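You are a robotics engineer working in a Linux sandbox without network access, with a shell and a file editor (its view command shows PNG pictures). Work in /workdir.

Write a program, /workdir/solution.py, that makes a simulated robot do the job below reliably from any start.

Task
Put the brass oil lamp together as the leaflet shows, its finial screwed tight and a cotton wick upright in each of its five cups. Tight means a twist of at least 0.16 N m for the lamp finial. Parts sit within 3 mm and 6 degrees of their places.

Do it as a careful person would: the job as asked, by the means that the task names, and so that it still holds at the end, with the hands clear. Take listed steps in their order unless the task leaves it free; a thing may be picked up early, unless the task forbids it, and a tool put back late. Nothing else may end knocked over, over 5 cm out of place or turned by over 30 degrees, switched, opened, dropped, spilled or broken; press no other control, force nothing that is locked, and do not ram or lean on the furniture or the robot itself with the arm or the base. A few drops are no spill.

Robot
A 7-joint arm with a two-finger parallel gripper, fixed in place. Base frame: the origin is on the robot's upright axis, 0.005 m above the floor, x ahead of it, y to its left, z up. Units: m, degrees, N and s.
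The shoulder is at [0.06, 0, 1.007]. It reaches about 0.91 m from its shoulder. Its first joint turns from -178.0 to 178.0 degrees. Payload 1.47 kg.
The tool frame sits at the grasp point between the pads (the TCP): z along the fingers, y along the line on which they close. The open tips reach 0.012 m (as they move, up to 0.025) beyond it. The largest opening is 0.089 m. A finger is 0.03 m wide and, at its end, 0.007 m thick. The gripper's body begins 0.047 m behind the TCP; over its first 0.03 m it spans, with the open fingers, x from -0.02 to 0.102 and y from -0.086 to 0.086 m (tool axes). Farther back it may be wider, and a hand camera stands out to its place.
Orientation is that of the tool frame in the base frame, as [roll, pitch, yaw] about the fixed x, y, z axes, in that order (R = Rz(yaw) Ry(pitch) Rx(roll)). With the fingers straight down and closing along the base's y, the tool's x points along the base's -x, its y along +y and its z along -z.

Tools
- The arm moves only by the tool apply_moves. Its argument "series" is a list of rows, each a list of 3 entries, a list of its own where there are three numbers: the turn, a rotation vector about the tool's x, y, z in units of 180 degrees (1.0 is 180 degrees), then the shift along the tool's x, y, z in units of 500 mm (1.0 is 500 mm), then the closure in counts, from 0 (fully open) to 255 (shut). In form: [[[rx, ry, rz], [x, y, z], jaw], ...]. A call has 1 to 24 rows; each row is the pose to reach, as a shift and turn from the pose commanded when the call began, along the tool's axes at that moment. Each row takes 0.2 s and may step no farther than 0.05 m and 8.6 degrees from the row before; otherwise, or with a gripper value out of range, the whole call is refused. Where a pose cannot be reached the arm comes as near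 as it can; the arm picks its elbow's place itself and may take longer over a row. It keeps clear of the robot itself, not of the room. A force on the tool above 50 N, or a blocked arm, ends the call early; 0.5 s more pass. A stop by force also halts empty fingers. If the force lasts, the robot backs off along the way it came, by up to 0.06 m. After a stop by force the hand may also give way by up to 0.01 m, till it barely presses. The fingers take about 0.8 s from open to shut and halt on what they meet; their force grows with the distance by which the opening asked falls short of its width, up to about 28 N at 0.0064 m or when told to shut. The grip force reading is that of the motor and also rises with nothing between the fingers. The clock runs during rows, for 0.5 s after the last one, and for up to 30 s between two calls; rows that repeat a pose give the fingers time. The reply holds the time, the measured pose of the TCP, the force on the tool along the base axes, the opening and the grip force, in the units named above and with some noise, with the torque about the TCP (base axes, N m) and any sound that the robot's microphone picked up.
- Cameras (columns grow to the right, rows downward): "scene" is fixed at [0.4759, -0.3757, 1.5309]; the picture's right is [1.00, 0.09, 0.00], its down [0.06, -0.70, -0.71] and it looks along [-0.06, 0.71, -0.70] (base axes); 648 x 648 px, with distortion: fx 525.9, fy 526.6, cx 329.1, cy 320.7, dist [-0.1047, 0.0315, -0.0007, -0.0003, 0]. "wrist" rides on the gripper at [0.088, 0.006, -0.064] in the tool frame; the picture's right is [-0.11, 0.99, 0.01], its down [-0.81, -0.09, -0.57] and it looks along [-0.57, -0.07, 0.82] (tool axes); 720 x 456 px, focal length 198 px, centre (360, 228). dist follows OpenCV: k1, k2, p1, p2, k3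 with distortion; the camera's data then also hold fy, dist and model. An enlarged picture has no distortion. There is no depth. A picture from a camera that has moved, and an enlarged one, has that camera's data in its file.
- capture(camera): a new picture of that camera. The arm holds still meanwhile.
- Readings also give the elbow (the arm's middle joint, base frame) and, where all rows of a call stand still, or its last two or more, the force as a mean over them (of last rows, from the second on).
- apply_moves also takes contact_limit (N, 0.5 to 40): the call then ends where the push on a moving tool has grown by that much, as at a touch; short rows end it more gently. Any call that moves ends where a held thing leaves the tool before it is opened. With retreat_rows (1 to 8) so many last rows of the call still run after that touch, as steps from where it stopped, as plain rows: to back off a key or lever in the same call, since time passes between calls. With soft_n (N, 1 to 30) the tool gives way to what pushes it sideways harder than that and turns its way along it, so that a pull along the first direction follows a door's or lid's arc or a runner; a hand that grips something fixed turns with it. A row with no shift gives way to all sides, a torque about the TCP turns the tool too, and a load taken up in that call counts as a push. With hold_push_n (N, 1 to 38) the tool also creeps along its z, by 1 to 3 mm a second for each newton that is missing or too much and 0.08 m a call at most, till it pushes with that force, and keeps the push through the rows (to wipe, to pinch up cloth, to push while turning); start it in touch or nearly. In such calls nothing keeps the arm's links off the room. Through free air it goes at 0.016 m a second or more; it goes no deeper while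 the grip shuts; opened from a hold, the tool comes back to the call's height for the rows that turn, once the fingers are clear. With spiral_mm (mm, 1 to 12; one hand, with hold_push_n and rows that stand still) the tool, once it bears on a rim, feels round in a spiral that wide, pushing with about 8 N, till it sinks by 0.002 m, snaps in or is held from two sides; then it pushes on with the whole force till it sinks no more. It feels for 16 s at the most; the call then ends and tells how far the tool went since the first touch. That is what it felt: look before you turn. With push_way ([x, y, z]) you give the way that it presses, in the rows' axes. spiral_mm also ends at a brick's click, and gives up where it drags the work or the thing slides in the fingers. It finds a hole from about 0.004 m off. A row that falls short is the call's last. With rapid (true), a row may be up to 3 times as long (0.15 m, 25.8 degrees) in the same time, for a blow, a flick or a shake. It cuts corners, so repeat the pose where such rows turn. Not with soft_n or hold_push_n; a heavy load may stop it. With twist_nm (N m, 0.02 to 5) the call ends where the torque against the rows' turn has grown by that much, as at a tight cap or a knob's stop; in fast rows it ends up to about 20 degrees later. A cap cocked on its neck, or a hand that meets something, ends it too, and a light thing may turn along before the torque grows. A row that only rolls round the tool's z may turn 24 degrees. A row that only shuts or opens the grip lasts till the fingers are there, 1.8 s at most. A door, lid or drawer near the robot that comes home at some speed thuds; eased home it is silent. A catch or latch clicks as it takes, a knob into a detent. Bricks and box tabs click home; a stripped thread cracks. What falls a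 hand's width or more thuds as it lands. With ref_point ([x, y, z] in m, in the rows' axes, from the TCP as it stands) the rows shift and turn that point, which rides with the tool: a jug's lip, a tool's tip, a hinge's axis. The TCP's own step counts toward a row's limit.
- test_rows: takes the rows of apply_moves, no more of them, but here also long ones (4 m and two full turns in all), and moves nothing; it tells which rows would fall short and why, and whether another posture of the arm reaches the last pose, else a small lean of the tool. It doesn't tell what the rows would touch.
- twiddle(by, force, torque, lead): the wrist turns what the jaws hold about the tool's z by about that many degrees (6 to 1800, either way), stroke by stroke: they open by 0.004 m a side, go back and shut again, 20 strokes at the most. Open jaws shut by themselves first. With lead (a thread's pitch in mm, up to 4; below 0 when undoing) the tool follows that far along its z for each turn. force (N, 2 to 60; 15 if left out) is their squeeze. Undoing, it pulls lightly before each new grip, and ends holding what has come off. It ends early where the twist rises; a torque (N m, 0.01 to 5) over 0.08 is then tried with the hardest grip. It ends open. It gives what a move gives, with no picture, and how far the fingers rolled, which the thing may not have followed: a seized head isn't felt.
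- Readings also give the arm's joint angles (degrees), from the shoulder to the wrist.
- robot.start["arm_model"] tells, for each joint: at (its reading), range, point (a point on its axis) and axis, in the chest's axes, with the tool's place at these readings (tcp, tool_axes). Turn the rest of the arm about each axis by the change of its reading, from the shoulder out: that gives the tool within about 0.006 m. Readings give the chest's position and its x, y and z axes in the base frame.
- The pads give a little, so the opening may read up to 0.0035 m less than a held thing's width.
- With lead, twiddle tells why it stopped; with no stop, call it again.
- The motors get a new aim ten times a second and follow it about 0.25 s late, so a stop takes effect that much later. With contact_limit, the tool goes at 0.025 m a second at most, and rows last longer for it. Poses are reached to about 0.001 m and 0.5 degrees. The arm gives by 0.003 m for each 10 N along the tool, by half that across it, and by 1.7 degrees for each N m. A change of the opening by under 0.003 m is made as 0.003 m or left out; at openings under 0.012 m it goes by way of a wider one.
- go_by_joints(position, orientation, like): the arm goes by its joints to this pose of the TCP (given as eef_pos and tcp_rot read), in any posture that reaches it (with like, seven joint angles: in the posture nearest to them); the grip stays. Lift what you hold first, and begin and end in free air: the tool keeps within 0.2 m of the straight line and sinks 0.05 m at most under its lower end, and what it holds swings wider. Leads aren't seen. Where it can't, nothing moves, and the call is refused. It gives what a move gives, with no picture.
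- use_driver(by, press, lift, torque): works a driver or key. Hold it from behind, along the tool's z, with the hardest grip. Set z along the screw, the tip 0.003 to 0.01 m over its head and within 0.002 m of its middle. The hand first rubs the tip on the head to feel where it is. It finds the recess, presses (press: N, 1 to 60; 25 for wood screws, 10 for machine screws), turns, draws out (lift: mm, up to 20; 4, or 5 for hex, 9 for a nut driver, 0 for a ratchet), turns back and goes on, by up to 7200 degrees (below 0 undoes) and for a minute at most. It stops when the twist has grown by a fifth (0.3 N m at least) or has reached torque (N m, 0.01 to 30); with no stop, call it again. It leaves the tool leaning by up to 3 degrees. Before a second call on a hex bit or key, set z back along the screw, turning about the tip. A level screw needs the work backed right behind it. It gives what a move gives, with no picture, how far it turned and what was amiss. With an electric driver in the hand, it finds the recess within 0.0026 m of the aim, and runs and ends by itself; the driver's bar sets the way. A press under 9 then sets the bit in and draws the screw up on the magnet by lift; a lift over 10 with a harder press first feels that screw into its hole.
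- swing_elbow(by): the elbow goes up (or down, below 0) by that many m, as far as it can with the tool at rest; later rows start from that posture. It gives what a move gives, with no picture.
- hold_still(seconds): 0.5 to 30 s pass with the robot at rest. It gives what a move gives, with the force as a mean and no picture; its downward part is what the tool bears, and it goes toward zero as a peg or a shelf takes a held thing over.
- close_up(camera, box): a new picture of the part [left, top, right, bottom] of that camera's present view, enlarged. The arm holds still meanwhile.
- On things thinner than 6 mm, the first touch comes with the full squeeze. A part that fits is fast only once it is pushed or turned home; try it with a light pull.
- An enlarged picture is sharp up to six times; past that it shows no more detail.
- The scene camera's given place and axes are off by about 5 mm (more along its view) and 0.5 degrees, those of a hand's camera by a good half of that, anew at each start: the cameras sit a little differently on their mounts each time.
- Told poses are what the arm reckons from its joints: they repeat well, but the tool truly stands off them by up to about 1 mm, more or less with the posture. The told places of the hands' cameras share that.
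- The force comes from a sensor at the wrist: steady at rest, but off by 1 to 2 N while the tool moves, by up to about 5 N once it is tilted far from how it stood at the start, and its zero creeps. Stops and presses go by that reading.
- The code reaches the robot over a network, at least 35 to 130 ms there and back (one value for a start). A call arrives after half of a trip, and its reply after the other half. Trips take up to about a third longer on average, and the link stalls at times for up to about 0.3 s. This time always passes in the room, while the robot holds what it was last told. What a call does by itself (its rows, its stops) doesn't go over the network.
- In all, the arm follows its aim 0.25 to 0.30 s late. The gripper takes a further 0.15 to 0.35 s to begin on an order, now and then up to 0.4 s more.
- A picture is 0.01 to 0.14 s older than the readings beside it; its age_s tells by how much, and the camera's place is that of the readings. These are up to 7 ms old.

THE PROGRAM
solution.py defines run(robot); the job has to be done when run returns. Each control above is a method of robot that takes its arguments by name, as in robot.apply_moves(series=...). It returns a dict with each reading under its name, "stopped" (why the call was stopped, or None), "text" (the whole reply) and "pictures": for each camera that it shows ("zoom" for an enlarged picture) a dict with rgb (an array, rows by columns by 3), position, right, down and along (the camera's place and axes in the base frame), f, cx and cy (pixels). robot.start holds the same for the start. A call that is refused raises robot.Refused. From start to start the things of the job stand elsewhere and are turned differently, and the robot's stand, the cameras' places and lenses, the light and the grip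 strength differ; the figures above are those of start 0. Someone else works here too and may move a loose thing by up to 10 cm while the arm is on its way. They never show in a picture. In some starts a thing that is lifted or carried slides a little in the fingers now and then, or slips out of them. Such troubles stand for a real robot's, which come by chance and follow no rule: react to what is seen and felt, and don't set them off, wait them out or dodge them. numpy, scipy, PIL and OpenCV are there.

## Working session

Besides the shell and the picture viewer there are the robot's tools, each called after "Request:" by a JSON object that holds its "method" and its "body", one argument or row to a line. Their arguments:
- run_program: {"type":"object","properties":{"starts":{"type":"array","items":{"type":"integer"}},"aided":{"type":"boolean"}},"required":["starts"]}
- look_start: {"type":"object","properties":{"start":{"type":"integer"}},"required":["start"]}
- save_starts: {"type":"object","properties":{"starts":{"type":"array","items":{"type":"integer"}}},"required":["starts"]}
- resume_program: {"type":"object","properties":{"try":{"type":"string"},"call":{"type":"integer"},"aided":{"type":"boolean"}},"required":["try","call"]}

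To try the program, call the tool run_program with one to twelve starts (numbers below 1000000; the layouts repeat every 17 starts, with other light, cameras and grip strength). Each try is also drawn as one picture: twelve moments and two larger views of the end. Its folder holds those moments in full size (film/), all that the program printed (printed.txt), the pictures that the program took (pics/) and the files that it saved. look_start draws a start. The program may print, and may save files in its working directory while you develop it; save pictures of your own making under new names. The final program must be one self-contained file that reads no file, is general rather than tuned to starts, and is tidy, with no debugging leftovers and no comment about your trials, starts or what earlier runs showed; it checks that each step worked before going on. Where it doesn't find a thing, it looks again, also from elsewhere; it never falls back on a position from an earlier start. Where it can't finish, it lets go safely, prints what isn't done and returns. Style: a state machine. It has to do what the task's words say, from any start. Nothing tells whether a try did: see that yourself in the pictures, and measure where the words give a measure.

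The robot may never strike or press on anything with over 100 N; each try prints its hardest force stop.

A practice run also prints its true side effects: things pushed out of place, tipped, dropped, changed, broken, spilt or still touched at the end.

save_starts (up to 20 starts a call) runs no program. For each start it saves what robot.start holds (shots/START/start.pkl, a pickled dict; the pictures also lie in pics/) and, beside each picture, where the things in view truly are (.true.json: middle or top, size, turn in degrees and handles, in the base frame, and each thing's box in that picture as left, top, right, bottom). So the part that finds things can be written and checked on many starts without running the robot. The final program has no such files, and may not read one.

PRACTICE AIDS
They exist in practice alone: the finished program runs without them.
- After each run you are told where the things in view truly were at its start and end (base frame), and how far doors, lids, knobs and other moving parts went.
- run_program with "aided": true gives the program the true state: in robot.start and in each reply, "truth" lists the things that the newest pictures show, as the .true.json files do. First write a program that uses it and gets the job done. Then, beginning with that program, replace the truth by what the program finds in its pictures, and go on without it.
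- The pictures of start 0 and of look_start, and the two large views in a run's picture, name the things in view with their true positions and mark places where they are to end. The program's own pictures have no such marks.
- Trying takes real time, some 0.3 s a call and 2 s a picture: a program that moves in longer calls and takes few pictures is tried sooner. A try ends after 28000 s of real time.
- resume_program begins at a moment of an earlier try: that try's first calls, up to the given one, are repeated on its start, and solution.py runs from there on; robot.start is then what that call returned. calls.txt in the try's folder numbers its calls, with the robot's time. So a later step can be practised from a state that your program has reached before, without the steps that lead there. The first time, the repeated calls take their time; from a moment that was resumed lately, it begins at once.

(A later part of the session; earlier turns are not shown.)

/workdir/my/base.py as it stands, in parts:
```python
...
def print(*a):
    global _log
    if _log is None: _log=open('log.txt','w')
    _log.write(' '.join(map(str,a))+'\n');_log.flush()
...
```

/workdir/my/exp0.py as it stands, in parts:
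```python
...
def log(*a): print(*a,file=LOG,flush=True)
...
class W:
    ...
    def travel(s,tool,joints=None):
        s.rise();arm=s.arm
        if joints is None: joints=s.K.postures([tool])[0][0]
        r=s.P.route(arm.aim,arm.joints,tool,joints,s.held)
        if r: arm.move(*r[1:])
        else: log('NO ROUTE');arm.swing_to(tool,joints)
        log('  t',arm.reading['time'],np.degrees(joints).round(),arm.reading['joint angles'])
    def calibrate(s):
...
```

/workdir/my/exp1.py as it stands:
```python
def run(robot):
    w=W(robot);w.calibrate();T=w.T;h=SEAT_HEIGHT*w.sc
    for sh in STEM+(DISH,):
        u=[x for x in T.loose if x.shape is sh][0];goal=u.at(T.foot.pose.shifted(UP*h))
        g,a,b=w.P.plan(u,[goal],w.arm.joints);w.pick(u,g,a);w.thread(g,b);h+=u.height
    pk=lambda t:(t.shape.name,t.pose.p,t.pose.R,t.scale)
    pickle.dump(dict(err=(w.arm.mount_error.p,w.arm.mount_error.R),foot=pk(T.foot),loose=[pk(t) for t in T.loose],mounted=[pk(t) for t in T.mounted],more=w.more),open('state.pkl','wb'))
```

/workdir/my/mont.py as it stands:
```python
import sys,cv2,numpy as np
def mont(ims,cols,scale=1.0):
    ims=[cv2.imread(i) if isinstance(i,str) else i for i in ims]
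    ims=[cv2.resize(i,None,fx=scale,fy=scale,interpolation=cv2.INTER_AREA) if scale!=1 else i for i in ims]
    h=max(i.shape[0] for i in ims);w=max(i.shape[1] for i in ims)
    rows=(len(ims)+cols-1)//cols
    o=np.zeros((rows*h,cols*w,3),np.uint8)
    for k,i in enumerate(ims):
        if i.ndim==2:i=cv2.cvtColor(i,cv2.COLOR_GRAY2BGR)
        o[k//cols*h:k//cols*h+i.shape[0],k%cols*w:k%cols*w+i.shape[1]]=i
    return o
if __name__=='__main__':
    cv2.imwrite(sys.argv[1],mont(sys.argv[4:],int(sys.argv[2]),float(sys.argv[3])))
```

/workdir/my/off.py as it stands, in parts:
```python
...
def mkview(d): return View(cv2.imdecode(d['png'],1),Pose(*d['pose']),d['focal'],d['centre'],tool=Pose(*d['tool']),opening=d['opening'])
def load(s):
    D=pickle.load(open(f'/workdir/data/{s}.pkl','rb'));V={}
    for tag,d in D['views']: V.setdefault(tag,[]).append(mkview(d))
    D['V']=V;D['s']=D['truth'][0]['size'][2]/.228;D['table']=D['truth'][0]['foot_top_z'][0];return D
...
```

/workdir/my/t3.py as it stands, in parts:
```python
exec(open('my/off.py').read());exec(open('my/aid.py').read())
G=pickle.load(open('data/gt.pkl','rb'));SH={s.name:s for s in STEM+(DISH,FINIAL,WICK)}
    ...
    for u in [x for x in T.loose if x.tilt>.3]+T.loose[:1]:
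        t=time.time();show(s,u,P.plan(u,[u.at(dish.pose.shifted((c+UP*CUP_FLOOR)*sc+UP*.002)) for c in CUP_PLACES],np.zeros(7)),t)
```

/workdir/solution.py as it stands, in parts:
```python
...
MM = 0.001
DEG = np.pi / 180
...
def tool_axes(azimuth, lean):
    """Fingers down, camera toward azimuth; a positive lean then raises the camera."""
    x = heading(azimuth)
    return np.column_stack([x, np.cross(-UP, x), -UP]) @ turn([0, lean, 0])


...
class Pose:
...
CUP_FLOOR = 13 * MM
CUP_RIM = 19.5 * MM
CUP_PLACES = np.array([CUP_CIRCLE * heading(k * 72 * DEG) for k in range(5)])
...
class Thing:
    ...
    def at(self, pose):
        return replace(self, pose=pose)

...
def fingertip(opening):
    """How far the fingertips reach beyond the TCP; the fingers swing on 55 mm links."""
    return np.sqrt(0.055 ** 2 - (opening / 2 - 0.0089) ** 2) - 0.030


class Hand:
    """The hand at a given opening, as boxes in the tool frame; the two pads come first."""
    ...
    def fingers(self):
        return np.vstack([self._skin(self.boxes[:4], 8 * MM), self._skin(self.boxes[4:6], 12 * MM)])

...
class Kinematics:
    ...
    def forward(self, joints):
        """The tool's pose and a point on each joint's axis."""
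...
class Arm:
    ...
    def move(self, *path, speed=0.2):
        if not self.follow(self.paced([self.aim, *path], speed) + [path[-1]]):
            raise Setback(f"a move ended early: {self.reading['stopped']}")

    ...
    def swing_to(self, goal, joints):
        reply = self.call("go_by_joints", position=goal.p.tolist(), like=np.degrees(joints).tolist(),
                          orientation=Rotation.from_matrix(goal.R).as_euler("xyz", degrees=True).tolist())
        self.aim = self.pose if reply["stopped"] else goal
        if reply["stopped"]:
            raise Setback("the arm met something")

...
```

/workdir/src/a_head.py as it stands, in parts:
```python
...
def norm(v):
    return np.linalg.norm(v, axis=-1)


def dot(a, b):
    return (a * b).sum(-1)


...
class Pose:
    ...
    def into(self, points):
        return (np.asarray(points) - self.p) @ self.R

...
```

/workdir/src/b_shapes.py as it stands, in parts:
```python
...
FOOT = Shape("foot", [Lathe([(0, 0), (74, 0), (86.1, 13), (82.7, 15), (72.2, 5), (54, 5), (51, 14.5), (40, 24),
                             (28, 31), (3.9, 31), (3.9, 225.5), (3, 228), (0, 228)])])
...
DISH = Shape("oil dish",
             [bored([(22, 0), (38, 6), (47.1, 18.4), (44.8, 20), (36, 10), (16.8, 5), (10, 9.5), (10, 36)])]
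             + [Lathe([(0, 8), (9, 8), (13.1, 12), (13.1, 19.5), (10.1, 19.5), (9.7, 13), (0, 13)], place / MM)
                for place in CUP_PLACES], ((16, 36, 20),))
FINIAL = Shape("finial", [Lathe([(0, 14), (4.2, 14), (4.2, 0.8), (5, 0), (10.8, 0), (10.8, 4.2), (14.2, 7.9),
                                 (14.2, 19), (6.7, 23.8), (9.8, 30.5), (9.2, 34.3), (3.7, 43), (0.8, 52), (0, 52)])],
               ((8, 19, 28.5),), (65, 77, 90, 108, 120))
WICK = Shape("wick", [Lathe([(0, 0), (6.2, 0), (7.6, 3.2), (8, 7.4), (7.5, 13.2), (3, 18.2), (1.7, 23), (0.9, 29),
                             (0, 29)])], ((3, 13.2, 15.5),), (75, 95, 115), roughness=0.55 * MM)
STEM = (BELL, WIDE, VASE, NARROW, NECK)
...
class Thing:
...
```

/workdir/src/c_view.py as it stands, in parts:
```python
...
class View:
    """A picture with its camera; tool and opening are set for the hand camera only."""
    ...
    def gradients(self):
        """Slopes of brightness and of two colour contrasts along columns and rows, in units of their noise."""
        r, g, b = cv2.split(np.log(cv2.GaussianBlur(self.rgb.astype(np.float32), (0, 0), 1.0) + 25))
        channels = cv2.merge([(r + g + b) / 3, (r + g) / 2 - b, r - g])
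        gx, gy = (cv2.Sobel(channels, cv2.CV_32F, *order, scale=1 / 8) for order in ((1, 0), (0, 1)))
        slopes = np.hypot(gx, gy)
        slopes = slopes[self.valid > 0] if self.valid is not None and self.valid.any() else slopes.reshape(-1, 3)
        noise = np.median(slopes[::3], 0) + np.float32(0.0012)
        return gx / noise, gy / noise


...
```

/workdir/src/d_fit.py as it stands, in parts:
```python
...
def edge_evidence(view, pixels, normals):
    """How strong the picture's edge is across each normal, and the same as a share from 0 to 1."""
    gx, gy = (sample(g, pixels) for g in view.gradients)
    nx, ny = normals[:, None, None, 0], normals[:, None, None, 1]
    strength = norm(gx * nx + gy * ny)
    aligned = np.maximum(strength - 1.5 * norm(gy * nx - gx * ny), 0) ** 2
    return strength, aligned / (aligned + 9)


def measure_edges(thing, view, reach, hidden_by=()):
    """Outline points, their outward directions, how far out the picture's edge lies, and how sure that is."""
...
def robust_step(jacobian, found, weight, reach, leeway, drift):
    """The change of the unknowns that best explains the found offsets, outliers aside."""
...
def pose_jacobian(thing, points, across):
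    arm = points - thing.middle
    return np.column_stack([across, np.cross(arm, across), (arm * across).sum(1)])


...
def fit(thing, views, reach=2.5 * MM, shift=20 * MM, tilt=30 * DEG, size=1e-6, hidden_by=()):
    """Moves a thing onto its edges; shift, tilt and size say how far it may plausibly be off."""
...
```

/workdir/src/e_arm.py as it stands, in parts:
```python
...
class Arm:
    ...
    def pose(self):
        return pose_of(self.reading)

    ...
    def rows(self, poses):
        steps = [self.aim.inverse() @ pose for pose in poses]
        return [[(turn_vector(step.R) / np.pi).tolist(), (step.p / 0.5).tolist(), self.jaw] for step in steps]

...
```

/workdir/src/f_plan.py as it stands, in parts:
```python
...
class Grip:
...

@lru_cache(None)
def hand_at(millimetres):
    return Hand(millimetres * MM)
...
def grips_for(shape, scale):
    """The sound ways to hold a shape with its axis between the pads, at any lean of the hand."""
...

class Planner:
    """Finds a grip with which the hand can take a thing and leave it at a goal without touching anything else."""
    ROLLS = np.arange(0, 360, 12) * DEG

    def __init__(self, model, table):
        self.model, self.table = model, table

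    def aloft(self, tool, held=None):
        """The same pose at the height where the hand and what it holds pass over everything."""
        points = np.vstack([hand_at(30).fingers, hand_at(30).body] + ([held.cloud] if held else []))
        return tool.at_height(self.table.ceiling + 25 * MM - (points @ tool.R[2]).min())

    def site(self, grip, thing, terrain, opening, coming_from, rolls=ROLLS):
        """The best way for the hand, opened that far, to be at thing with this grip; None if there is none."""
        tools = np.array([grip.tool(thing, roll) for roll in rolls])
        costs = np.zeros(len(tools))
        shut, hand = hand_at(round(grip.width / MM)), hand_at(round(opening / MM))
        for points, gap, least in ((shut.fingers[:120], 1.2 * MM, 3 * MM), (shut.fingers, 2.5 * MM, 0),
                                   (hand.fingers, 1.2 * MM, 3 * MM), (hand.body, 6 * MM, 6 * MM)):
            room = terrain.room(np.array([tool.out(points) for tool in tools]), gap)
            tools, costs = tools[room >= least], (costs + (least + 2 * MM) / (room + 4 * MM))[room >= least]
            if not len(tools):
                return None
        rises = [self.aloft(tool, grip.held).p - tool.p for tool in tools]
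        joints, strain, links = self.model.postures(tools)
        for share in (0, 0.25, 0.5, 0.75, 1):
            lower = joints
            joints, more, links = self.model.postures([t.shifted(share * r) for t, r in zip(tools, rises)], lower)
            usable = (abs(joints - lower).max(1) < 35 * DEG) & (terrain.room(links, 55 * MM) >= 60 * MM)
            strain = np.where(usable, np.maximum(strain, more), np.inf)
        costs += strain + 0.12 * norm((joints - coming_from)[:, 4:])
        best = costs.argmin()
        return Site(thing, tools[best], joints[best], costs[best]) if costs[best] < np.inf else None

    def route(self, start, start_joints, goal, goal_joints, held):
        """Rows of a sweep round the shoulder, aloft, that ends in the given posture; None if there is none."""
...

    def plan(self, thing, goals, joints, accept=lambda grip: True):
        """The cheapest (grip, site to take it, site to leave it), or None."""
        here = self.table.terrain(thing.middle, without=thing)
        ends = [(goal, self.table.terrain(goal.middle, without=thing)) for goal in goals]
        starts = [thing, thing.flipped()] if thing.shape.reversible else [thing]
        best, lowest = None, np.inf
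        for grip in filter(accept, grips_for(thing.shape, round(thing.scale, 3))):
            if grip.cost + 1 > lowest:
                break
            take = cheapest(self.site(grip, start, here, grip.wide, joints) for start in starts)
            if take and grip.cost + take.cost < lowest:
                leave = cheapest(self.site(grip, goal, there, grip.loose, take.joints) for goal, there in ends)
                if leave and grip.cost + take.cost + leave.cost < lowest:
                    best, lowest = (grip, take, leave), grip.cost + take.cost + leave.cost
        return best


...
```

```bash
cd /workdir; cat runs/013_start1/log.txt
```

```text
  t 4.2 [ 53. -48.   0. 145.   0.  57.  -0.] [29.7, -50.3, 15.2, 144.1, 18.1, 59.7, -14.6]
cal 0.7986973812000152
  t 10.1 [ 72.   1.   0.  98. -17.  88. -70.] [46.8, 1.1, 25.0, 97.8, -17.6, 88.5, -67.6]
cal 0.7226811225563016
  t 18.8 [ 90.  22.   0.  82. -34. 104. 126.] [56.5, 28.5, 45.8, 79.8, -48.4, 113.9, 137.3]
cal 0.7375784144064297
  t 23.8 [31.  2.  0. 96. 18. 88. 66.] [4.1, 2.3, 27.7, 96.8, 16.2, 87.3, 69.1]
cal 0.7382084948336881
foot [ 0.34  0.3  -1.22] 1.0072639699646222
['lamp stem board', 'oil lamp leaflet', 'lamp wick board']
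  t 32.1 [107.  -1.   0. 107.   0.  61.  -0.] [42.9, -3.1, 62.9, 106.9, 3.1, 61.2, -1.7]
  t 35.3 [ 84.  -1.   0. 107.   0.  61.  -0.] [32.3, -2.4, 50.7, 107.0, 2.2, 61.2, -1.0]
lamp finial 0.5842205560168349 89.9162848617401
```

```bash
cd /workdir && python3 - <<'E'
s=open('src/f_plan.py').read()
a=s.index('@lru_cache(None)\ndef grips_for');b=s.index('class Planner')
s=s[:a]+'''def grips_for(thing, goal, sill):
    """Sound ways to hold a thing with its axis between the pads. The pads stay above what it lies on,
    and at the goal they stay more than sill above its lowest point."""
    heights, radii = thing.shape.silhouette * thing.scale
    x, depth = (v.ravel() * MM for v in np.meshgrid(np.arange(-14, 15, 2), np.arange(-1, 20, 0.5)))
    for band, lean in itertools.product(thing.shape.bands, np.arange(-170, 181, 10) * DEG):
        low, high, width = np.array(band) * MM * thing.scale
        R = tool_axes(0, lean).T
        pad, half = Hand(width).boxes[0]
        places = np.column_stack([x, 0 * x, fingertip(width) - depth]) - R[:, 2] * (low + high) / 2
        spare = np.inf
        for tilt, least in ((thing.tilt, 0), (goal.tilt, sill)):
            slant = min((np.angle(np.exp(1j * (lean + side * tilt))) for side in (1, -1)), key=lambda a: abs(a - 0.3))
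            up = tool_axes(0, slant)[2]
            lowest = places @ up + (thing.shape.cloud @ R.T @ up).min() * thing.scale
            spare = np.minimum(spare, pad.p @ up - half @ abs(up) - lowest - least if -65 < slant / DEG < 105 else 0)
        if spare.max() < 2 * MM:
            continue

        def inset(points):
            return (half[::2] - abs(points[:, ::2] + (places - pad.p)[:, None, ::2])).min(-1)

        bulge = np.flatnonzero(radii > width / 2 + 0.4 * MM)[::2]
        chords = np.sqrt(radii[bulge] ** 2 - width ** 2 / 4) * np.linspace(-1, 1, 15)[:, None]
        wider = (chords[..., None] * R[:, 0] + np.outer(heights[bulge], R[:, 2])).reshape(-1, 3)
        straight = heights[(heights >= low) & (heights <= high) & (radii > width / 2 - 0.4 * MM)]
        insets = inset(np.outer(straight, R[:, 2]))
        span = np.where(insets > 0.5 * MM, straight, 0).max(1) - np.where(insets > 0.5 * MM, straight, 1).min(1)
        sound = (inset(wider) < -0.8 * MM).all(1) & (insets.max(1) > 3 * MM) & (span > 3 * MM) & (spare > 2 * MM)
        cost = (4 / np.clip(insets.max(1) / MM, 1, 11) + 6 / np.clip(span / MM, 1, 12) + 0.3 * (lean / 1.6) ** 2
                + abs(x) * 5 + 0.3 / np.clip(spare / MM, 1, 6))
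        for k in {np.where(choice, cost, np.inf).argmin()
                  for choice in (sound, sound & (spare > 5 * MM), sound & (x * np.sign(lean) < -9 * MM)) if choice.any()}:
            yield Grip(thing.at(Pose(places[k], R)), width, cost[k])


'''+s[b:]
s=s.replace("def plan(self, thing, goals, joints, accept","def plan(self, thing, goals, joints, sill=0.0, accept")
s=s.replace("filter(accept, grips_for(thing.shape, round(thing.scale, 3)))","sorted(filter(accept, grips_for(thing, goals[0], sill)), key=lambda grip: grip.cost)")
s=s.replace('''        for points, gap, least in ((shut.fingers[:120], 1.2 * MM, 3 * MM), (shut.fingers, 2.5 * MM, 0),
                                   (hand.fingers, 1.2 * MM, 3 * MM), (hand.body, 6 * MM, 6 * MM)):''','''        for points, gap, least in ((shut.fingers, MM, 3 * MM), (hand.body, 5 * MM, 6 * MM), (hand.fingers, MM, 3 * MM)):''')
open('src/f_plan.py','w').write(s)
s=open('my/t3.py').read()
s=s.replace("for c in CUP_PLACES],np.zeros(7))","for c in CUP_PLACES],np.zeros(7),(CUP_RIM-CUP_FLOOR)*sc-.0025)")
open('my/t3.py','w').write(s)
s=open('my/exp0.py').read()
a=s.index('        r=s.P.route');b=s.index("        log('  t'")
s=s[:a]+'''        mids=[s.K.forward(arm.joints+k*(joints-arm.joints))[0] for k in(.25,.5,.75)]
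        sag=max(s.P.aloft(m).p[2]-m.p[2] for m in mids)>.008;r=None
        if s.held or sag:
            r=s.P.route(arm.aim,arm.joints,tool,joints,s.held)
            if r: arm.move(*r[1:])
            else: log('NO ROUTE')
        if not(r and s.held): arm.swing_to(tool,joints)
'''+s[b:]
open('my/exp0.py','w').write(s)
E
python3 my/t3.py 1 2; cat src/*.py my/aid.py my/exp0.py my/exp1.py > solution.py
```

```text
1 bell 0 r 0.67 lean -40 [2.39 0.87 1.27] [57. 40. 86. 84.] [ 80.  24. 111.  38.] 0.3
1 wide c 0 r 0.4 lean -50 [1.58 0.77 0.93] [131. -50.  80. -70.] [109. -46.  90. -60.] 0.4
1 vase 0 r 0.58 lean -50 [1.31 0.6  1.22] [ 61.  46. 104.  68.] [ 88.  40. 109.  54.] 0.8
1 narrow 0 r 0.55 lean -40 [1.56 0.55 1.29] [ 72.  35. 100.  60.] [97. 33. 97. 54.] 0.5
1 neck 0 r 0.43 lean -40 [1.07 0.54 1.31] [106. -35.  93. -58.] [ 83. -27. 108. -46.] 0.5
1 oil di 0 r 0.6 lean 0 [0.91 0.47 1.03] [63.  0. 89.  6.] [106.   0.  79.   2.] 0.7
1 finial 90 NONE 0.59 0.1
1 wick 0 r 0.53 lean 0 [1.7  0.65 0.65] [89.  0. 82. 30.] [97.  0. 80. 32.] 0.2
2 bell 0 r 0.61 lean -40 [2.75 0.75 1.21] [80. 41. 79. 80.] [ 73.  15. 119.  24.] 0.2
2 wide c 0 r 0.36 lean -50 [1.77 0.86 0.92] [136. -48.  85. -66.] [110. -44.  94. -58.] 0.3
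2 vase 0 r 0.38 lean -60 [1.45 0.57 1.22] [ 84.  32. 128.  36.] [ 83.  42. 120.  48.] 0.6
2 narrow 0 r 0.41 lean -40 [1.74 1.02 1.32] [132. -42.  71. -82.] [126. -43.  71. -78.] 0.3
2 neck 0 r 0.62 lean -40 [1.08 0.59 1.28] [74. 41. 82. 80.] [ 95.  30. 102.  48.] 0.3
2 oil di 0 r 0.5 lean 0 [0.91 0.47 1.13] [95.  0. 80. -0.] [110.   0.  78. -54.] 0.6
2 finial 92 r 0.53 lean -30 [2.33 1.12 0.57] [151.  30. -22. -22.] [ 94. -27.  90. -64.] 0.1
2 wick 100 NONE 0.27 0.1
2 wick 0 r 0.31 lean -40 [2.49 0.78 0.7 ] [114.  22. 107.  32.] [ 95.  32. 100.  50.] 0.5
```

Request:
{"method": "run_program", "body": {
  "starts": [1],
  "aided": true
}}

```text
start 1: the program crashed; ended at 45 s after 39 calls; force stops 0; side effects: samai bell is still touched; picture: runs/014_start1/film.png
truly, at the start (base frame, m): lamp foot middle [0.346, 0.354, 0.853], turned 43.0 degrees; lamp bell middle [0.157, 0.659, 0.766], turned 75.0 degrees; wide lamp collar middle [0.107, 0.401, 0.756], turned -131.0 degrees; lamp vase middle [0.23, 0.555, 0.777], turned 11.0 degrees; narrow lamp collar middle [0.154, 0.543, 0.756], turned -178.0 degrees; lamp neck middle [0.171, 0.418, 0.764], turned -47.0 degrees; lamp oil dish middle [0.605, 0.265, 0.767], turned -10.0 degrees; cotton wick middle [0.494, 0.297, 0.763], turned 100.0 degrees; cotton wick middle [0.496, 0.09, 0.763], turned 82.0 degrees; cotton wick middle [0.563, 0.128, 0.763], turned 35.0 degrees; cotton wick middle [0.444, 0.153, 0.763], turned -91.0 degrees; cotton wick middle [0.547, 0.168, 0.763], turned -95.0 degrees; lamp finial middle [0.009, 0.585, 0.763], turned 126.0 degrees; lamp stem board middle [0.158, 0.575, 0.742], turned -46.0 degrees
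truly, at the end (base frame, m): lamp foot middle [0.346, 0.354, 0.853], turned 43.0 degrees; lamp bell middle [0.157, 0.659, 0.766], turned 75.0 degrees; wide lamp collar middle [0.107, 0.401, 0.756], turned -131.0 degrees; lamp vase middle [0.23, 0.555, 0.777], turned 11.0 degrees; narrow lamp collar middle [0.154, 0.543, 0.756], turned -178.0 degrees; lamp neck middle [0.171, 0.418, 0.764], turned -47.0 degrees; lamp oil dish middle [0.605, 0.265, 0.767], turned -10.0 degrees; cotton wick middle [0.494, 0.297, 0.763], turned 100.0 degrees; cotton wick middle [0.496, 0.09, 0.763], turned 82.0 degrees; cotton wick middle [0.563, 0.128, 0.763], turned 35.0 degrees; cotton wick middle [0.444, 0.153, 0.763], turned -91.0 degrees; cotton wick middle [0.547, 0.168, 0.763], turned -95.0 degrees; lamp finial middle [0.007, 0.583, 0.763], turned -145.0 degrees; lamp stem board middle [0.158, 0.575, 0.742], turned -46.0 degrees; oil lamp leaflet middle [0.5, 0.645, 0.866], turned -45.0 degrees
Traceback (most recent call last):
  File "solution.py", line 1129, in run
    g,a,b=w.P.plan(u,[goal],w.arm.joints);w.pick(u,g,a);w.thread(g,b);h+=u.height
                                          ~~~~~~^^^^^^^
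  File "solution.py", line 1096, in pick
    arm.move(arm.aim.shifted(UP*.05),.08);log(' weight',arm.rest()-f0,arm.opening)
    ~~~~~~~~^^^^^^^^^^^^^^^^^^^^^^^^^^^^^
  File "solution.py", line 702, in move
    if not self.follow(self.paced([self.aim, *path], speed) + [path[-1]]):
                       ~~~~~~~~~~^^^^^^^^^^^^^^^^^^^^^^^^^^
  File "solution.py", line 696, in paced
    rows = np.cumsum([0] + [max(norm(b.p - a.p) / (0.2 * speed), norm(turn_vector(a.R.T @ b.R)) / (8 * DEG), 1e-6)
                                     ^^^
AttributeError: 'float' object has no attribute 'p'
```

```bash
cd /workdir; cat runs/014_start1/log.txt
```

```text
  t 3.1 [ 53. -48.   0. 145.   0.  57.  -0.] [50.4, -48.2, 1.0, 144.5, 0.9, 57.2, -0.2]
cal 0.7968029734348382
  t 7.8 [ 72.   1.   0.  98. -17.  88. -70.] [65.9, 0.7, 5.7, 98.2, -17.4, 88.0, -67.8]
cal 0.7181109989061106
  t 14.9 [ 90.  22.   0.  82. -34. 104. 126.] [88.8, 21.8, 0.7, 81.9, -34.2, 104.1, 128.2]
cal 0.7332383330619197
  t 19.2 [31.  2.  0. 96. 18. 88. 66.] [39.1, 2.5, -8.4, 96.1, 17.6, 88.4, 68.0]
cal 0.7361984251731739
foot [0.33 0.21 0.02] 0.9963664447506215
['lamp stem board', 'oil lamp leaflet', 'lamp wick board']
  t 25.1 [107.  -2.   0. 106.   0.  62.  -0.] [100.1, -1.7, 6.9, 106.5, -0.1, 61.6, 0.3]
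  t 28.2 [ 84.  -2.   0. 106.   0.  62.  -0.] [85.7, -1.6, -1.6, 106.5, -0.3, 61.6, 0.7]
lamp finial 0.5918766341972974 89.84499773951993
PICK bell lean -40.0 [16.85  0.   23.15] 2.392339997576609 0.8069726042200482
  t 32.7 [68. 39.  0. 57. 40. 86. 84.] [67.7, 38.8, 0.8, 58.1, 39.6, 85.1, 85.2]
 seen 0.8028410289930562 [-1.77  0.53 -0.88] 0.9983094026623105 0.011315942980623916 (array([ 1.77, -0.53,  0.88]), 0)
 down True [-0.6, -0.1, 0.3] [ 0.13  0.38 -0.16]
 shut 0.0574 0.05771929824561404 27.8 [-0.4, -0.4, 0.4]
```

```bash
cd /workdir && sed -i 's/shifted(UP\*.05),.08)/shifted(UP*.05),speed=.08)/' my/exp0.py; cat src/*.py my/aid.py my/exp0.py my/exp1.py > solution.py
```

```text
(no output)
```

Request:
{"method": "run_program", "body": {
  "starts": [1],
  "aided": true
}}

```text
start 1: the program ran to its end; ended at 269 s after 218 calls; force stops 0; side effects: none; picture: runs/015_start1/film.png
truly, at the start (base frame, m): lamp foot middle [0.346, 0.354, 0.853], turned 43.0 degrees; lamp bell middle [0.157, 0.659, 0.766], turned 75.0 degrees; wide lamp collar middle [0.107, 0.401, 0.756], turned -131.0 degrees; lamp vase middle [0.23, 0.555, 0.777], turned 11.0 degrees; narrow lamp collar middle [0.154, 0.543, 0.756], turned -178.0 degrees; lamp neck middle [0.171, 0.418, 0.764], turned -47.0 degrees; lamp oil dish middle [0.605, 0.265, 0.767], turned -10.0 degrees; cotton wick middle [0.494, 0.297, 0.763], turned 100.0 degrees; cotton wick middle [0.496, 0.09, 0.763], turned 82.0 degrees; cotton wick middle [0.563, 0.128, 0.763], turned 35.0 degrees; cotton wick middle [0.444, 0.153, 0.763], turned -91.0 degrees; cotton wick middle [0.547, 0.168, 0.763], turned -95.0 degrees; lamp finial middle [0.009, 0.585, 0.763], turned 126.0 degrees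; lamp stem board middle [0.158, 0.575, 0.742], turned -46.0 degrees
truly, at the end (base frame, m): lamp foot middle [0.346, 0.355, 0.853], turned 43.0 degrees; lamp bell middle [0.347, 0.354, 0.784], turned 97.0 degrees; wide lamp collar middle [0.346, 0.355, 0.809], turned -167.0 degrees; lamp vase middle [0.346, 0.355, 0.845], turned -21.0 degrees; narrow lamp collar middle [0.346, 0.355, 0.881], turned 144.0 degrees; lamp neck middle [0.346, 0.355, 0.905], turned -127.0 degrees; lamp oil dish middle [0.344, 0.36, 0.939], turned 30.0 degrees; cotton wick middle [0.494, 0.297, 0.763], turned 100.0 degrees; cotton wick middle [0.496, 0.09, 0.763], turned 82.0 degrees; cotton wick middle [0.563, 0.128, 0.763], turned 35.0 degrees; cotton wick middle [0.444, 0.153, 0.763], turned -91.0 degrees; cotton wick middle [0.547, 0.168, 0.763], turned -95.0 degrees; lamp finial middle [0.011, 0.587, 0.763], turned 36.0 degrees; oil lamp leaflet middle [0.5, 0.645, 0.866], turned -45.0 degrees; lamp wick board middle [0.561, 0.204, 0.742], turned -38.0 degrees; lamp stem board middle [0.158, 0.575, 0.742], turned -46.0 degrees
```

```bash
cd /workdir; tail -n +14 runs/015_start1/log.txt | sed 's/array//g'
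```

```text
PICK bell lean -40.0 [16.85  0.   23.15] 2.392339997576609 0.8071859297749796
  t 32.2 [68. 39.  0. 57. 40. 86. 84.] [67.5, 38.9, 1.1, 57.9, 39.7, 85.3, 85.2]
 seen 0.8033382103379465 [-1.12  0.24 -0.48] 0.9979142815496241 0.04393396839548849 (([ 1.12, -0.24,  0.48]), 0)
 down True [-0.2, 0.0, 0.1] [-0.02  0.07  0.75]
 shut 0.0574 0.05771929824561404 27.6 [0.0, -0.4, 0.1]
 weight [-0.04  0.   -4.43] 0.0574
 held 0.78 [-0.66  0.5   0.87] y -0.1 lean -40.2 -0.0 (([ 1.94, -1.62,  0.34]), 0)
  t 51.9 [ 37.  21.   0.  80.  24. 111.  38.] [38.8, 16.0, -5.8, 86.7, 23.7, 110.9, 34.6]
 tip 0.5948634125317054 [-1.17  0.03 -0.66]
 held 0.63 [ 0.43  0.5  -0.4 ] y 0.4 lean -39.3 0.6 (([ 1.13, 80.29,  0.43]), 0)
 held 0.62 [-0.1  -0.1   0.16] y 0.3 lean -39.5 0.8 (([ 1.21,  0.2 , -0.02]), 0)
 feel True 8.0 8.0 [ 0.14 -0.04  0.06] [0.03, -0.04, 0.01] (([-0.43, -0.23,  0.38]), 0)
 feel True 197.7 197.7 [ 0.17 -0.09  0.22] [0.05, -0.06, -0.01] (([-0.43, -0.23,  0.38]), 0)
 feel True 204.2 203.3 [0.27 0.32 0.89] [-0.01, -0.08, 0.02] (([-0.43, -0.23,  0.38]), 0)
 done 78.0 (([ 0.57, -0.23, -0.79]), 0) (([-0.43, -0.23,  0.38]), 0)
PICK wide collar lean -50.0 [17.92  0.   22.98] 1.584849009210032 0.7940033581329162
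  t 85.2 [110.  -8.   0. 122. -46.  89. -60.] [105.6, -8.6, 4.3, 122.2, -45.9, 87.8, -60.3]
 seen 0.840783314357788 [ 0.69  0.7  -0.46] 1.0007226211116595 0.41216348673501674 (([-0.69, -0.7 ,  0.46]), 0)
 down True [0.0, -0.4, 0.1] [-0.11  0.21  0.49]
 shut 0.0532 0.05359649122807018 27.8 [-0.1, -0.3, 0.2]
 weight [-0.12 -0.02 -2.66] 0.0532
 held 0.81 [-0.86  0.06  0.73] y -0.1 lean -49.5 -0.2 (([-1.72,  0.2 ,  0.43]), 0)
  t 103.3 [ 75.   3.   0. 109. -46.  90. -60.] [86.8, 10.9, -15.2, 100.4, -44.2, 88.8, -63.5]
 tip 0.7431873804323494 [ 0.58 -0.42  0.11]
 held 0.75 [-0.72  0.06  0.62] y -0.1 lean -49.1 -0.1 (([-49.94, -63.78,   0.15]), 0)
 held 0.8 [ 0.04 -0.04  0.  ] y -0.1 lean -49.2 -0.2 (([-2.5 ,  1.53, -0.15]), 0)
 feel False 8.0 1.5 [ 1.1  -0.62  1.38] [0.0, -0.06, -0.02] (([-0.43, -0.23,  0.38]), 0)
 done 115.5 (([ 0.57, -0.23, -1.04]), 0) (([-0.43, -0.23,  0.38]), 0)
PICK vase lean -50.0 [50.69  0.   52.9 ] 1.3095224438749837 0.35952296061760824
  t 118.3 [ 93.  26.   0.  74. -48.  95. -72.] [92.8, 25.8, -1.0, 79.8, -47.4, 90.8, -68.5]
 seen 0.7458128791750377 [ 0.59 -0.07 -0.39] 0.9967572256657071 0.14730109673320055 (([-0.59,  0.07,  0.39]), 0)
 down True [0.1, -0.3, 0.4] [0.15 0.19 0.4 ]
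 shut 0.0239 0.023087719298245612 28.3 [0.0, -0.9, 0.4]
 weight [-0.38 -0.13 -4.41] 0.0239
 held 0.85 [-0.21  0.07  0.6 ] y -0.1 lean -49.6 0.1 (([-0.85, -0.01, -0.23]), 0)
  t 136.4 [ 76.   2.   0. 105. -46.  95. -66.] [77.0, 9.6, -3.5, 95.6, -45.9, 94.3, -66.1]
 tip 0.6585324901982672 [ 0.49 -0.42  0.26]
 held 0.82 [-0.37  0.17  1.  ] y 0.0 lean -50.9 1.0 (([-48.83, -63.92,   1.25]), 0)
 held 0.84 [ 0.05  0.01 -0.1 ] y 0.1 lean -51.2 1.0 (([-1.98,  1.06,  1.13]), 0)
 feel True 8.0 7.5 [-0.17  0.01 -0.08] [0.09, -0.01, 0.05] (([-0.43, -0.23,  0.38]), 0)
 feel False 147.2 59.0 [ 1.04 -2.18 -0.62] [0.02, 0.01, -0.01] (([-0.43, -0.23,  0.38]), 0)
 done 153.0 (([-0.43,  0.77, -1.12]), 0) (([-0.43,  0.77,  0.38]), 0)
PICK narrow collar lean -40.0 [16.97  0.   26.07] 1.5594674429826885 0.5892651888098659
  t 155.5 [ 95.   7.   0. 104. -42.  69. -84.] [92.6, 6.6, 2.5, 104.4, -43.3, 68.4, -82.5]
 seen 0.8567553925751592 [ 0.33  0.91 -0.33] 1.001716175985258 0.3603553203807838 (([-0.33, -0.91,  0.33]), 0)
 down True [-0.1, -0.4, 0.1] [0.02 0.1  0.28]
 shut 0.0365 0.03710526315789474 27.7 [-0.1, -0.3, 0.2]
 weight [-0.12  0.09 -1.13] 0.0365
 held 0.84 [-0.09  0.06  0.42] y -0.1 lean -39.3 -0.0 (([-0.57, -1.  ,  0.55]), 0)
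  t 174.6 [ 71.  -6.   0. 118. -40.  76. -76.] [73.5, 1.5, -3.6, 109.0, -40.9, 76.9, -73.5]
 tip 0.7652644239954932 [0.58 0.6  0.04]
 held 0.69 [-0.47  0.03  0.95] y -0.1 lean -40.4 -0.2 (([-34.23, -72.3 ,   1.1 ]), 0)
 held 0.73 [-0.01 -0.05 -0.35] y -0.1 lean -39.3 0.2 (([-2.42,  0.64,  0.49]), 0)
 feel True 8.0 7.9 [ 0.01 -0.13 -0.21] [0.06, 0.02, 0.01] (([-0.43,  0.77,  0.38]), 0)
 feel True 90.5 90.3 [-0.15 -0.03  0.  ] [0.06, -0.01, 0.01] (([-0.43,  0.77,  0.38]), 0)
 feel True 97.0 96.8 [ 2.36 -0.18  0.56] [0.03, -0.08, 0.0] (([-0.43,  0.77,  0.38]), 0)
 done 195.2 (([-0.43,  0.77, -1.19]), 0) (([-0.43,  0.77,  0.38]), 0)
PICK neck lean -40.0 [15.94  0.   27.56] 1.0727209983680488 0.33389273995900404
  t 197.3 [ 96.  -4.   0. 115. -38.  85. -66.] [85.9, -4.2, 9.5, 114.7, -37.6, 84.3, -64.8]
 seen 0.8471031600665831 [ 0.43  0.55 -0.52] 0.9975782050338617 0.05920039862192066 (([-0.43, -0.55,  0.52]), 0)
 down True [-0.1, -0.4, 0.5] [ 0.28 -0.    0.52]
 shut 0.0285 0.02885964912280702 27.8 [-0.1, -0.4, 0.5]
 weight [-0.18  0.16 -1.01] 0.0285
 held 0.82 [-0.62 -0.2   0.79] y -0.2 lean -40.4 -0.1 (([-1.57, -0.34,  0.11]), 0)
  t 216.4 [ 67.  19.   0.  83. -27. 108. -46.] [68.0, 25.3, -6.1, 74.3, -26.6, 108.3, -48.3]
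 tip 0.7075548137514862 [ 0.09  0.53 -0.02]
 held 0.71 [-0.53  0.03  0.42] y -0.2 lean -40.2 0.1 (([-76.78, -23.8 ,   0.63]), 0)
 held 0.73 [ 0.06  0.   -0.01] y -0.2 lean -40.4 0.2 (([-0.97,  1.35,  0.86]), 0)
 feel False 8.0 1.6 [ 0.37 -1.1   0.87] [0.02, -0.05, 0.03] (([-0.43,  0.77,  0.38]), 0)
 done 229.0 (([-0.43,  0.77, -0.38]), 0) (([-0.43,  0.77,  0.38]), 0)
PICK oil dish lean 0.0 [ 0.    0.   48.78] 0.9136363636363637 0.3527672231546617
  t 232.2 [ 26.  28.   0.  63.   0.  89. -42.] [23.4, 26.6, 3.1, 69.3, -1.3, 84.2, -41.6]
 seen 0.5942636201294024 [0.2  1.01 0.44] 0.9986948365719548 0.13549685023195532 (([-0.2 , -1.01, -0.44]), 0)
 down True [-0.3, -0.4, 0.2] [-0.13 -0.13  0.44]
 shut 0.0201 0.0206140350877193 27.2 [-0.4, -0.5, 0.2]
 weight [ 0.38 -0.23 -2.8 ] 0.0201
 held 0.54 [ 0.03 -0.23  0.37] y -0.1 lean -0.4 -0.1 (([-0.09, -1.04, -0.02]), 0)
  t 250.3 [ 51.  -5.   0. 106.   0.  79. -58.] [26.9, -3.5, 14.6, 104.5, 1.1, 78.9, -67.0]
 tip 0.2748858407524647 [0.63 0.6  0.7 ]
 held 0.61 [-0.03  0.09  0.22] y -0.0 lean -0.5 0.2 (([-75.95, -25.77,   0.14]), 0)
 held 0.61 [-0.06 -0.02  0.05] y -0.0 lean -0.4 -0.0 (([ 0.23, -0.53, -0.11]), 0)
 feel True 8.0 8.1 [-0.2  -0.26 -0.08] [0.07, -0.03, 0.0] (([-0.43,  0.77,  0.38]), 0)
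 feel True 44.1 44.0 [-0.2  -0.12  0.2 ] [0.06, -0.03, 0.01] (([-0.43,  0.77,  0.38]), 0)
 feel True 50.6 50.1 [-0.15 -0.11  0.07] [0.05, -0.03, 0.01] (([-0.43,  0.77,  0.38]), 0)
 done 268.9 (([ 0.35,  0.95, -0.4 ]), 0) (([-0.43,  0.77,  0.38]), 0)
```

```bash
cd /workdir && python3 my/mont.py my/a.png 3 0.72 runs/015_start1/d0{02,03,05,07,08,10,12,13,15,22,23,25}.jpg
```

```text
(no output)
```

View /workdir/my/a.png

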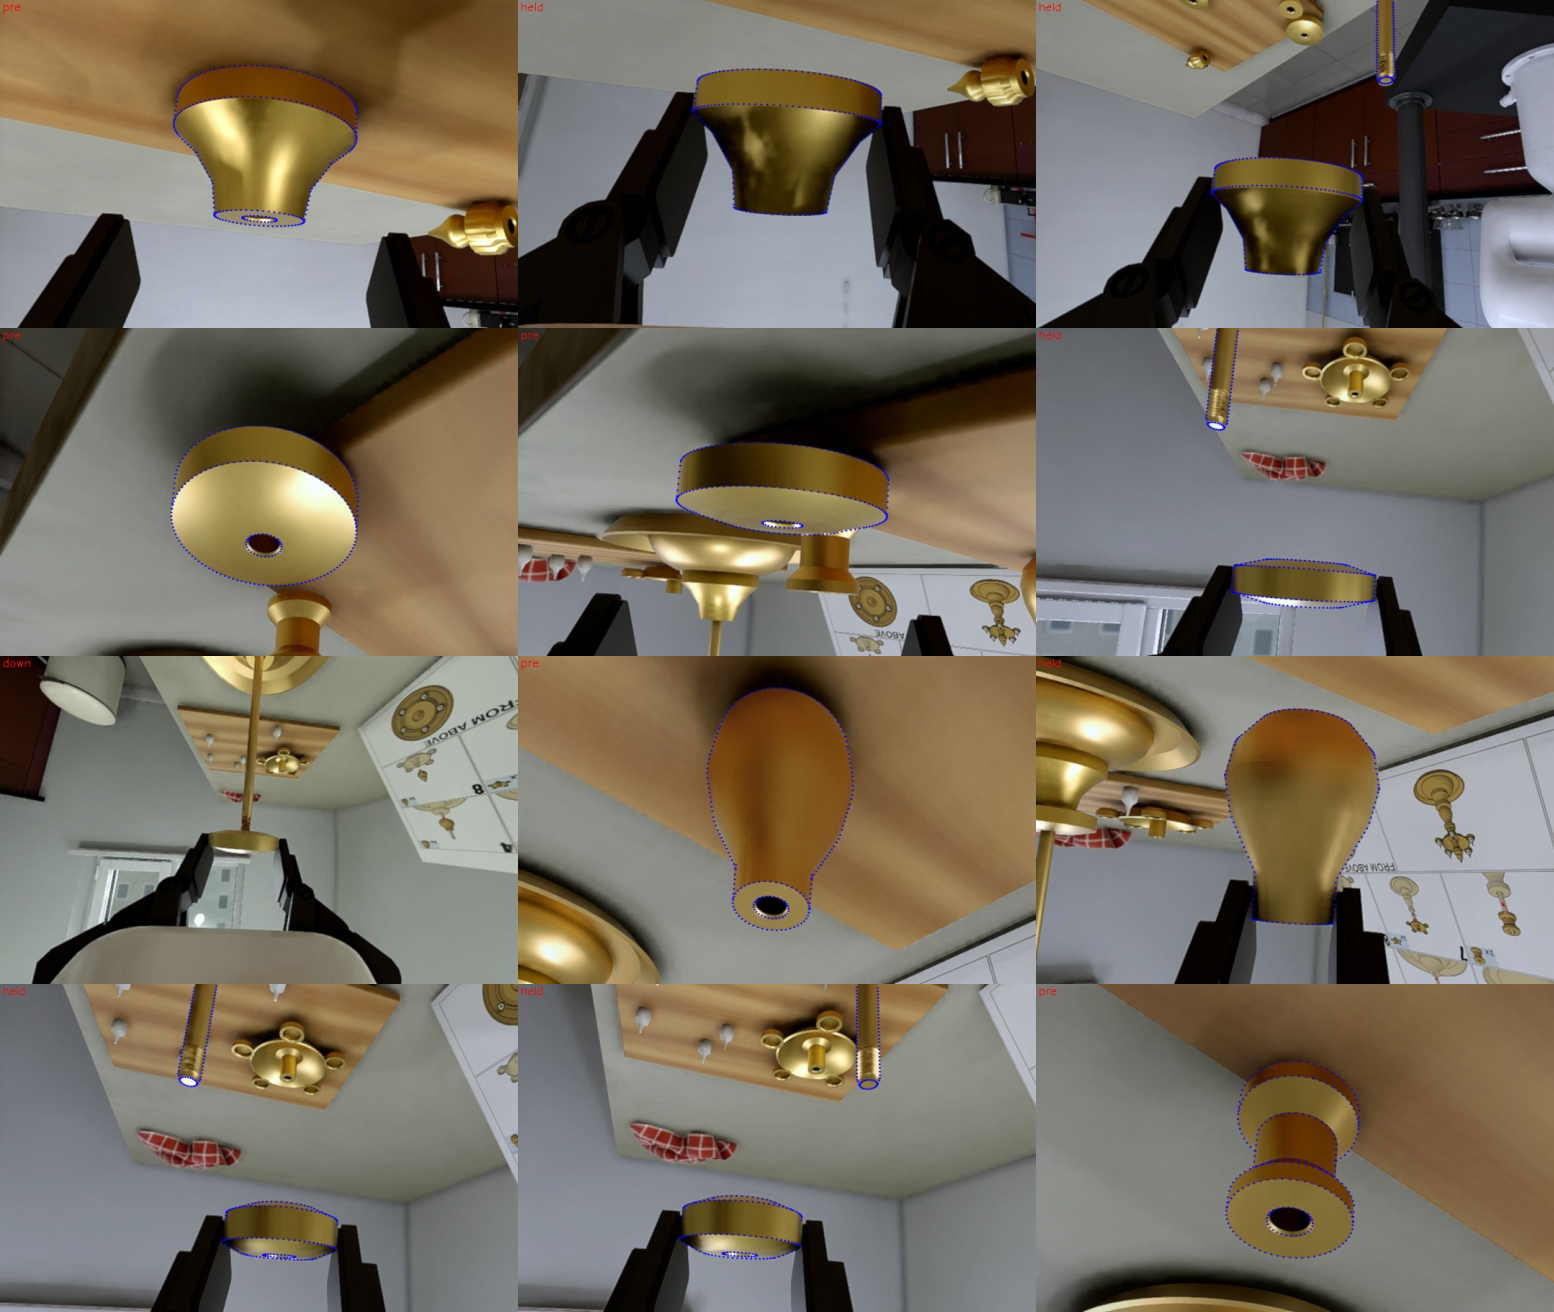

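```bash
cd /workdir && cat > my/t4.py <<'E'
exec(open('my/off.py').read())
SH={s.name:s for s in STEM+(DISH,FINIAL,WICK,FOOT)}
def ld(f):
    d=pickle.load(open(f,'rb'));return mkview(d),[Thing(SH[n],Pose(p,R),s) for n,p,R,s in d['things']]
def grad2(self):
    sharp=cv2.GaussianBlur(self.rgb.astype(np.float32), (0, 0), 1.0)
    if GAM!=1: sharp=255*(sharp/255)**GAM
    level=cv2.GaussianBlur(sharp,(0,0),5)+25
    mix=np.float32([[1/3,1/3,1/3],[.5,.5,-1],[1,-1,0]])
    gx,gy=(cv2.transform(cv2.Sobel(sharp,cv2.CV_32F,*o,scale=1/8)/level,mix) for o in ((1,0),(0,1)))
    slopes=np.hypot(gx,gy).reshape(-1,3);noise=np.median(slopes[::3],0)+np.float32(.0012)
    return gx/noise,gy/noise
for GAM in (0,1,1.5):
    if GAM: View.gradients=cached_property(grad2);View.gradients.__set_name__(View,'gradients')
    print('gam',GAM)
    for k in range(6):
        X=[ld(f'runs/015_start1/d{6*k+j:03d}.pkl') for j in range(1,6)]
        st=fit(X[0][1][0],[X[0][0],X[1][0]],size=.02,tilt=DEG);o=[]
        for j,(v,T) in enumerate(X):
            u=fit(replace(T[0],scale=1.029),[v],1.5*MM,tilt=DEG)
            o.append(norm(u.middle-v.pose.p)-(norm(st.middle-v.pose.p) if j<2 else 0))
        print(st.shape.name[:6],round(st.scale,4),round(st.support,2),np.array(o)*1000,[round(v.focal[0]) for v,_ in X])
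E
python3 my/t4.py
```

```text
gam 0
bell 1.0261 0.81 [  0.25   0.44 118.63 117.95 118.18] [603, 541, 514, 388, 410]
wide c 1.0312 0.84 [ -0.38  -0.12 120.14 120.95 120.8 ] [601, 644, 640, 426, 456]
vase 1.0245 0.75 [  0.77   0.52 123.16 124.23 124.08] [599, 556, 580, 348, 369]
narrow 1.0331 0.86 [ -0.5   -1.11 120.66 122.27 121.28] [934, 879, 825, 500, 532]
neck 1.0267 0.85 [  0.47   0.2  122.34 123.   122.89] [859, 807, 759, 432, 457]
oil di 1.0277 0.6 [  0.21   0.42 136.43 136.6  136.66] [507, 376, 277, 399, 399]
gam 1
bell 1.0269 0.82 [  0.1    0.38 118.02 117.76 117.71] [603, 541, 514, 388, 410]
wide c 1.0315 0.88 [ -0.37  -0.25 119.67 120.36 120.14] [601, 644, 640, 426, 456]
vase 1.0246 0.77 [  0.78   0.53 122.81 123.65 123.54] [599, 556, 580, 348, 369]
narrow 1.0324 0.88 [ -0.31  -0.88 120.1  121.63 120.52] [934, 879, 825, 500, 532]
neck 1.0274 0.87 [  0.34   0.17 121.87 122.31 122.22] [859, 807, 759, 432, 457]
oil di 1.0271 0.62 [  0.28   0.52 136.56 136.67 136.72] [507, 376, 277, 399, 399]
gam 1.5
bell 1.0265 0.83 [ -0.06   0.46 117.65 117.52 117.51] [603, 541, 514, 388, 410]
wide c 1.0325 0.91 [ -0.44  -0.44 119.23 119.66 119.64] [601, 644, 640, 426, 456]
vase 1.0245 0.79 [  0.73   0.56 122.52 123.24 123.11] [599, 556, 580, 348, 369]
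narrow 1.0324 0.9 [ -0.28  -0.84 119.77 121.01 119.95] [934, 879, 825, 500, 532]
neck 1.0278 0.88 [  0.2    0.17 121.56 121.73 121.72] [859, 807, 759, 432, 457]
oil di 1.0273 0.61 [  0.22   0.43 136.58 136.7  136.7 ] [507, 376, 277, 399, 399]
```

```bash
cd /workdir && sed -i 's/for GAM in (0,1,1.5)/for GAM in (1.8,2.2)/' my/t4.py && python3 my/t4.py && python3 - <<'E'
s=open('/workdir/src/c_view.py').read()
a=s.index('        r, g, b = cv2.split(np.log');b=s.index('        slopes = np.hypot(gx, gy)')
s=s[:a]+'''        light = cv2.GaussianBlur((self.rgb / np.float32(255)) ** 1.7, (0, 0), 1.0)
        level = cv2.GaussianBlur(light, (0, 0), 5.0) + 0.07
        mix = np.float32([[1 / 3, 1 / 3, 1 / 3], [0.5, 0.5, -1], [1, -1, 0]])
        gx, gy = (cv2.transform(cv2.Sobel(light, cv2.CV_32F, *order, scale=1 / 8) / level, mix)
                  for order in ((1, 0), (0, 1)))
'''+s[b:]
open('/workdir/src/c_view.py','w').write(s)
E
cat > my/t5.py <<'E'
exec(open('my/off.py').read())
SH={s.name:s for s in STEM+(DISH,FINIAL,WICK,FOOT)}
def ld(f):
    d=pickle.load(open(f,'rb'));return mkview(d),[Thing(SH[n],Pose(p,R),s) for n,p,R,s in d['things']]
def refine(groups,S,li=0):
    sh=groups[0][0].shape;L=sh.lathes[li];C=L.corner;n=len(C);rows=[];rhs=[];W=[]
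    for gi,(t,V) in enumerate(groups):
        t=fit(replace(t,scale=S),V,1.5*MM)
        for v in V:
            P,A,f,su,w=measure_edges(t,v,.8*MM);l=t.pose.into(P)/S;r=norm(l[:,:2]);a=A@t.pose.R
            ar=dot(a[:,:2],l[:,:2])/np.maximum(r,1e-9);q=np.c_[r,l[:,2]]
            u=np.clip(dot(q[:,None]-C,L.along)/L.length,0,1);d=norm(C+L.along*(u*L.length)[...,None]-q[:,None]);i=d.argmin(1);u=u[np.arange(len(i)),i]
            J=np.zeros((len(P),2*n+6*len(groups)));k=np.arange(len(P))
            for idx,ww in((i,1-u),((i+1)%n,u)): J[k,2*idx]+=ww*ar;J[k,2*idx+1]+=ww*a[:,2]
            J[:,2*n+6*gi:2*n+6*gi+6]=pose_jacobian(t,P,A)[:,:6];rows.append(J);rhs.append(f);W.append(su*(d.min(1)<1e-4)*30)
    lee=np.r_[np.tile([.6*MM,.25*MM],n),np.tile([.005]*3+[.05]*3,len(groups))];lee[1:2*n:2][(C[:,1]==0)|(C[:,1]==C[:,1].max())]=1e-6
    x=robust_step(np.vstack(rows),np.concatenate(rhs),np.concatenate(W),1.2*MM,lee,0*lee)
    print(sh.name,[tuple(np.round(c,1).tolist()) for c in (C+x[:2*n].reshape(-1,2))*1000])
if __name__=='__main__':
  for k in range(6):
    X=[ld(f'runs/015_start1/d{6*k+j:03d}.pkl') for j in range(1,6)]
    refine([(X[0][1][0],[X[0][0],X[1][0]])]+[(T[0],[v]) for v,T in X[2:]],1.029)
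E
python3 my/t5.py
```

```text
gam 1.8
bell 1.0265 0.82 [ -0.13   0.43 117.53 117.49 117.46] [603, 541, 514, 388, 410]
wide c 1.033 0.92 [ -0.48  -0.55 119.18 119.54 119.51] [601, 644, 640, 426, 456]
vase 1.0247 0.78 [  0.6    0.58 122.37 122.98 122.9 ] [599, 556, 580, 348, 369]
narrow 1.0325 0.9 [ -0.29  -0.86 119.58 120.71 119.74] [934, 879, 825, 500, 532]
neck 1.028 0.87 [  0.1    0.18 121.43 121.48 121.52] [859, 807, 759, 432, 457]
oil di 1.0274 0.59 [  0.24   0.43 136.66 136.72 136.68] [507, 376, 277, 399, 399]
gam 2.2
bell 1.0262 0.82 [  0.03   0.45 117.4  117.45 117.42] [603, 541, 514, 388, 410]
wide c 1.0334 0.91 [ -0.49  -0.64 119.23 119.4  119.33] [601, 644, 640, 426, 456]
vase 1.0249 0.76 [  0.58   0.57 122.21 122.65 122.64] [599, 556, 580, 348, 369]
narrow 1.0327 0.9 [ -0.31  -0.88 119.39 120.36 119.54] [934, 879, 825, 500, 532]
neck 1.0284 0.86 [ -0.03   0.2  121.3  121.25 121.32] [859, 807, 759, 432, 457]
oil di 1.0271 0.58 [  0.27   0.46 136.73 136.73 136.71] [507, 376, 277, 399, 399]
bell [(4.5, 0.8), (5.1, 0.0), (27.9, 0.0), (28.0, 9.1), (21.9, 14.0), (14.9, 24.1), (12.9, 34.0), (5.2, 34.0), (4.5, 33.2)]
wide collar [(4.5, 0.8), (5.1, 0.0), (15.1, -0.0), (26.0, 2.9), (26.1, 12.0), (14.9, 15.0), (5.2, 15.0), (4.5, 14.2)]
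vase [(4.5, 0.8), (5.1, 0.0), (13.8, -0.0), (20.0, 7.5), (21.8, 16.6), (19.4, 26.8), (11.8, 42.3), (11.0, 55.0), (5.3, 55.0), (4.4, 54.2)]
narrow collar [(4.5, 0.8), (5.1, 0.0), (12.1, -0.0), (18.0, 2.8), (18.1, 12.0), (11.8, 15.0), (5.3, 15.0), (4.6, 14.1)]
neck [(4.5, 0.8), (5.1, -0.0), (13.9, -0.0), (13.9, 4.0), (9.4, 8.9), (9.4, 21.0), (13.9, 26.0), (14.0, 30.0), (5.3, 30.0), (4.5, 29.2)]
oil dish [(4.5, 0.8), (5.1, 0.0), (22.0, 0.0), (38.0, 6.0), (46.8, 18.7), (44.9, 20.2), (36.0, 10.0), (16.8, 5.3), (9.8, 9.1), (10.1, 36.0), (5.1, 36.0), (4.8, 35.4)]
```

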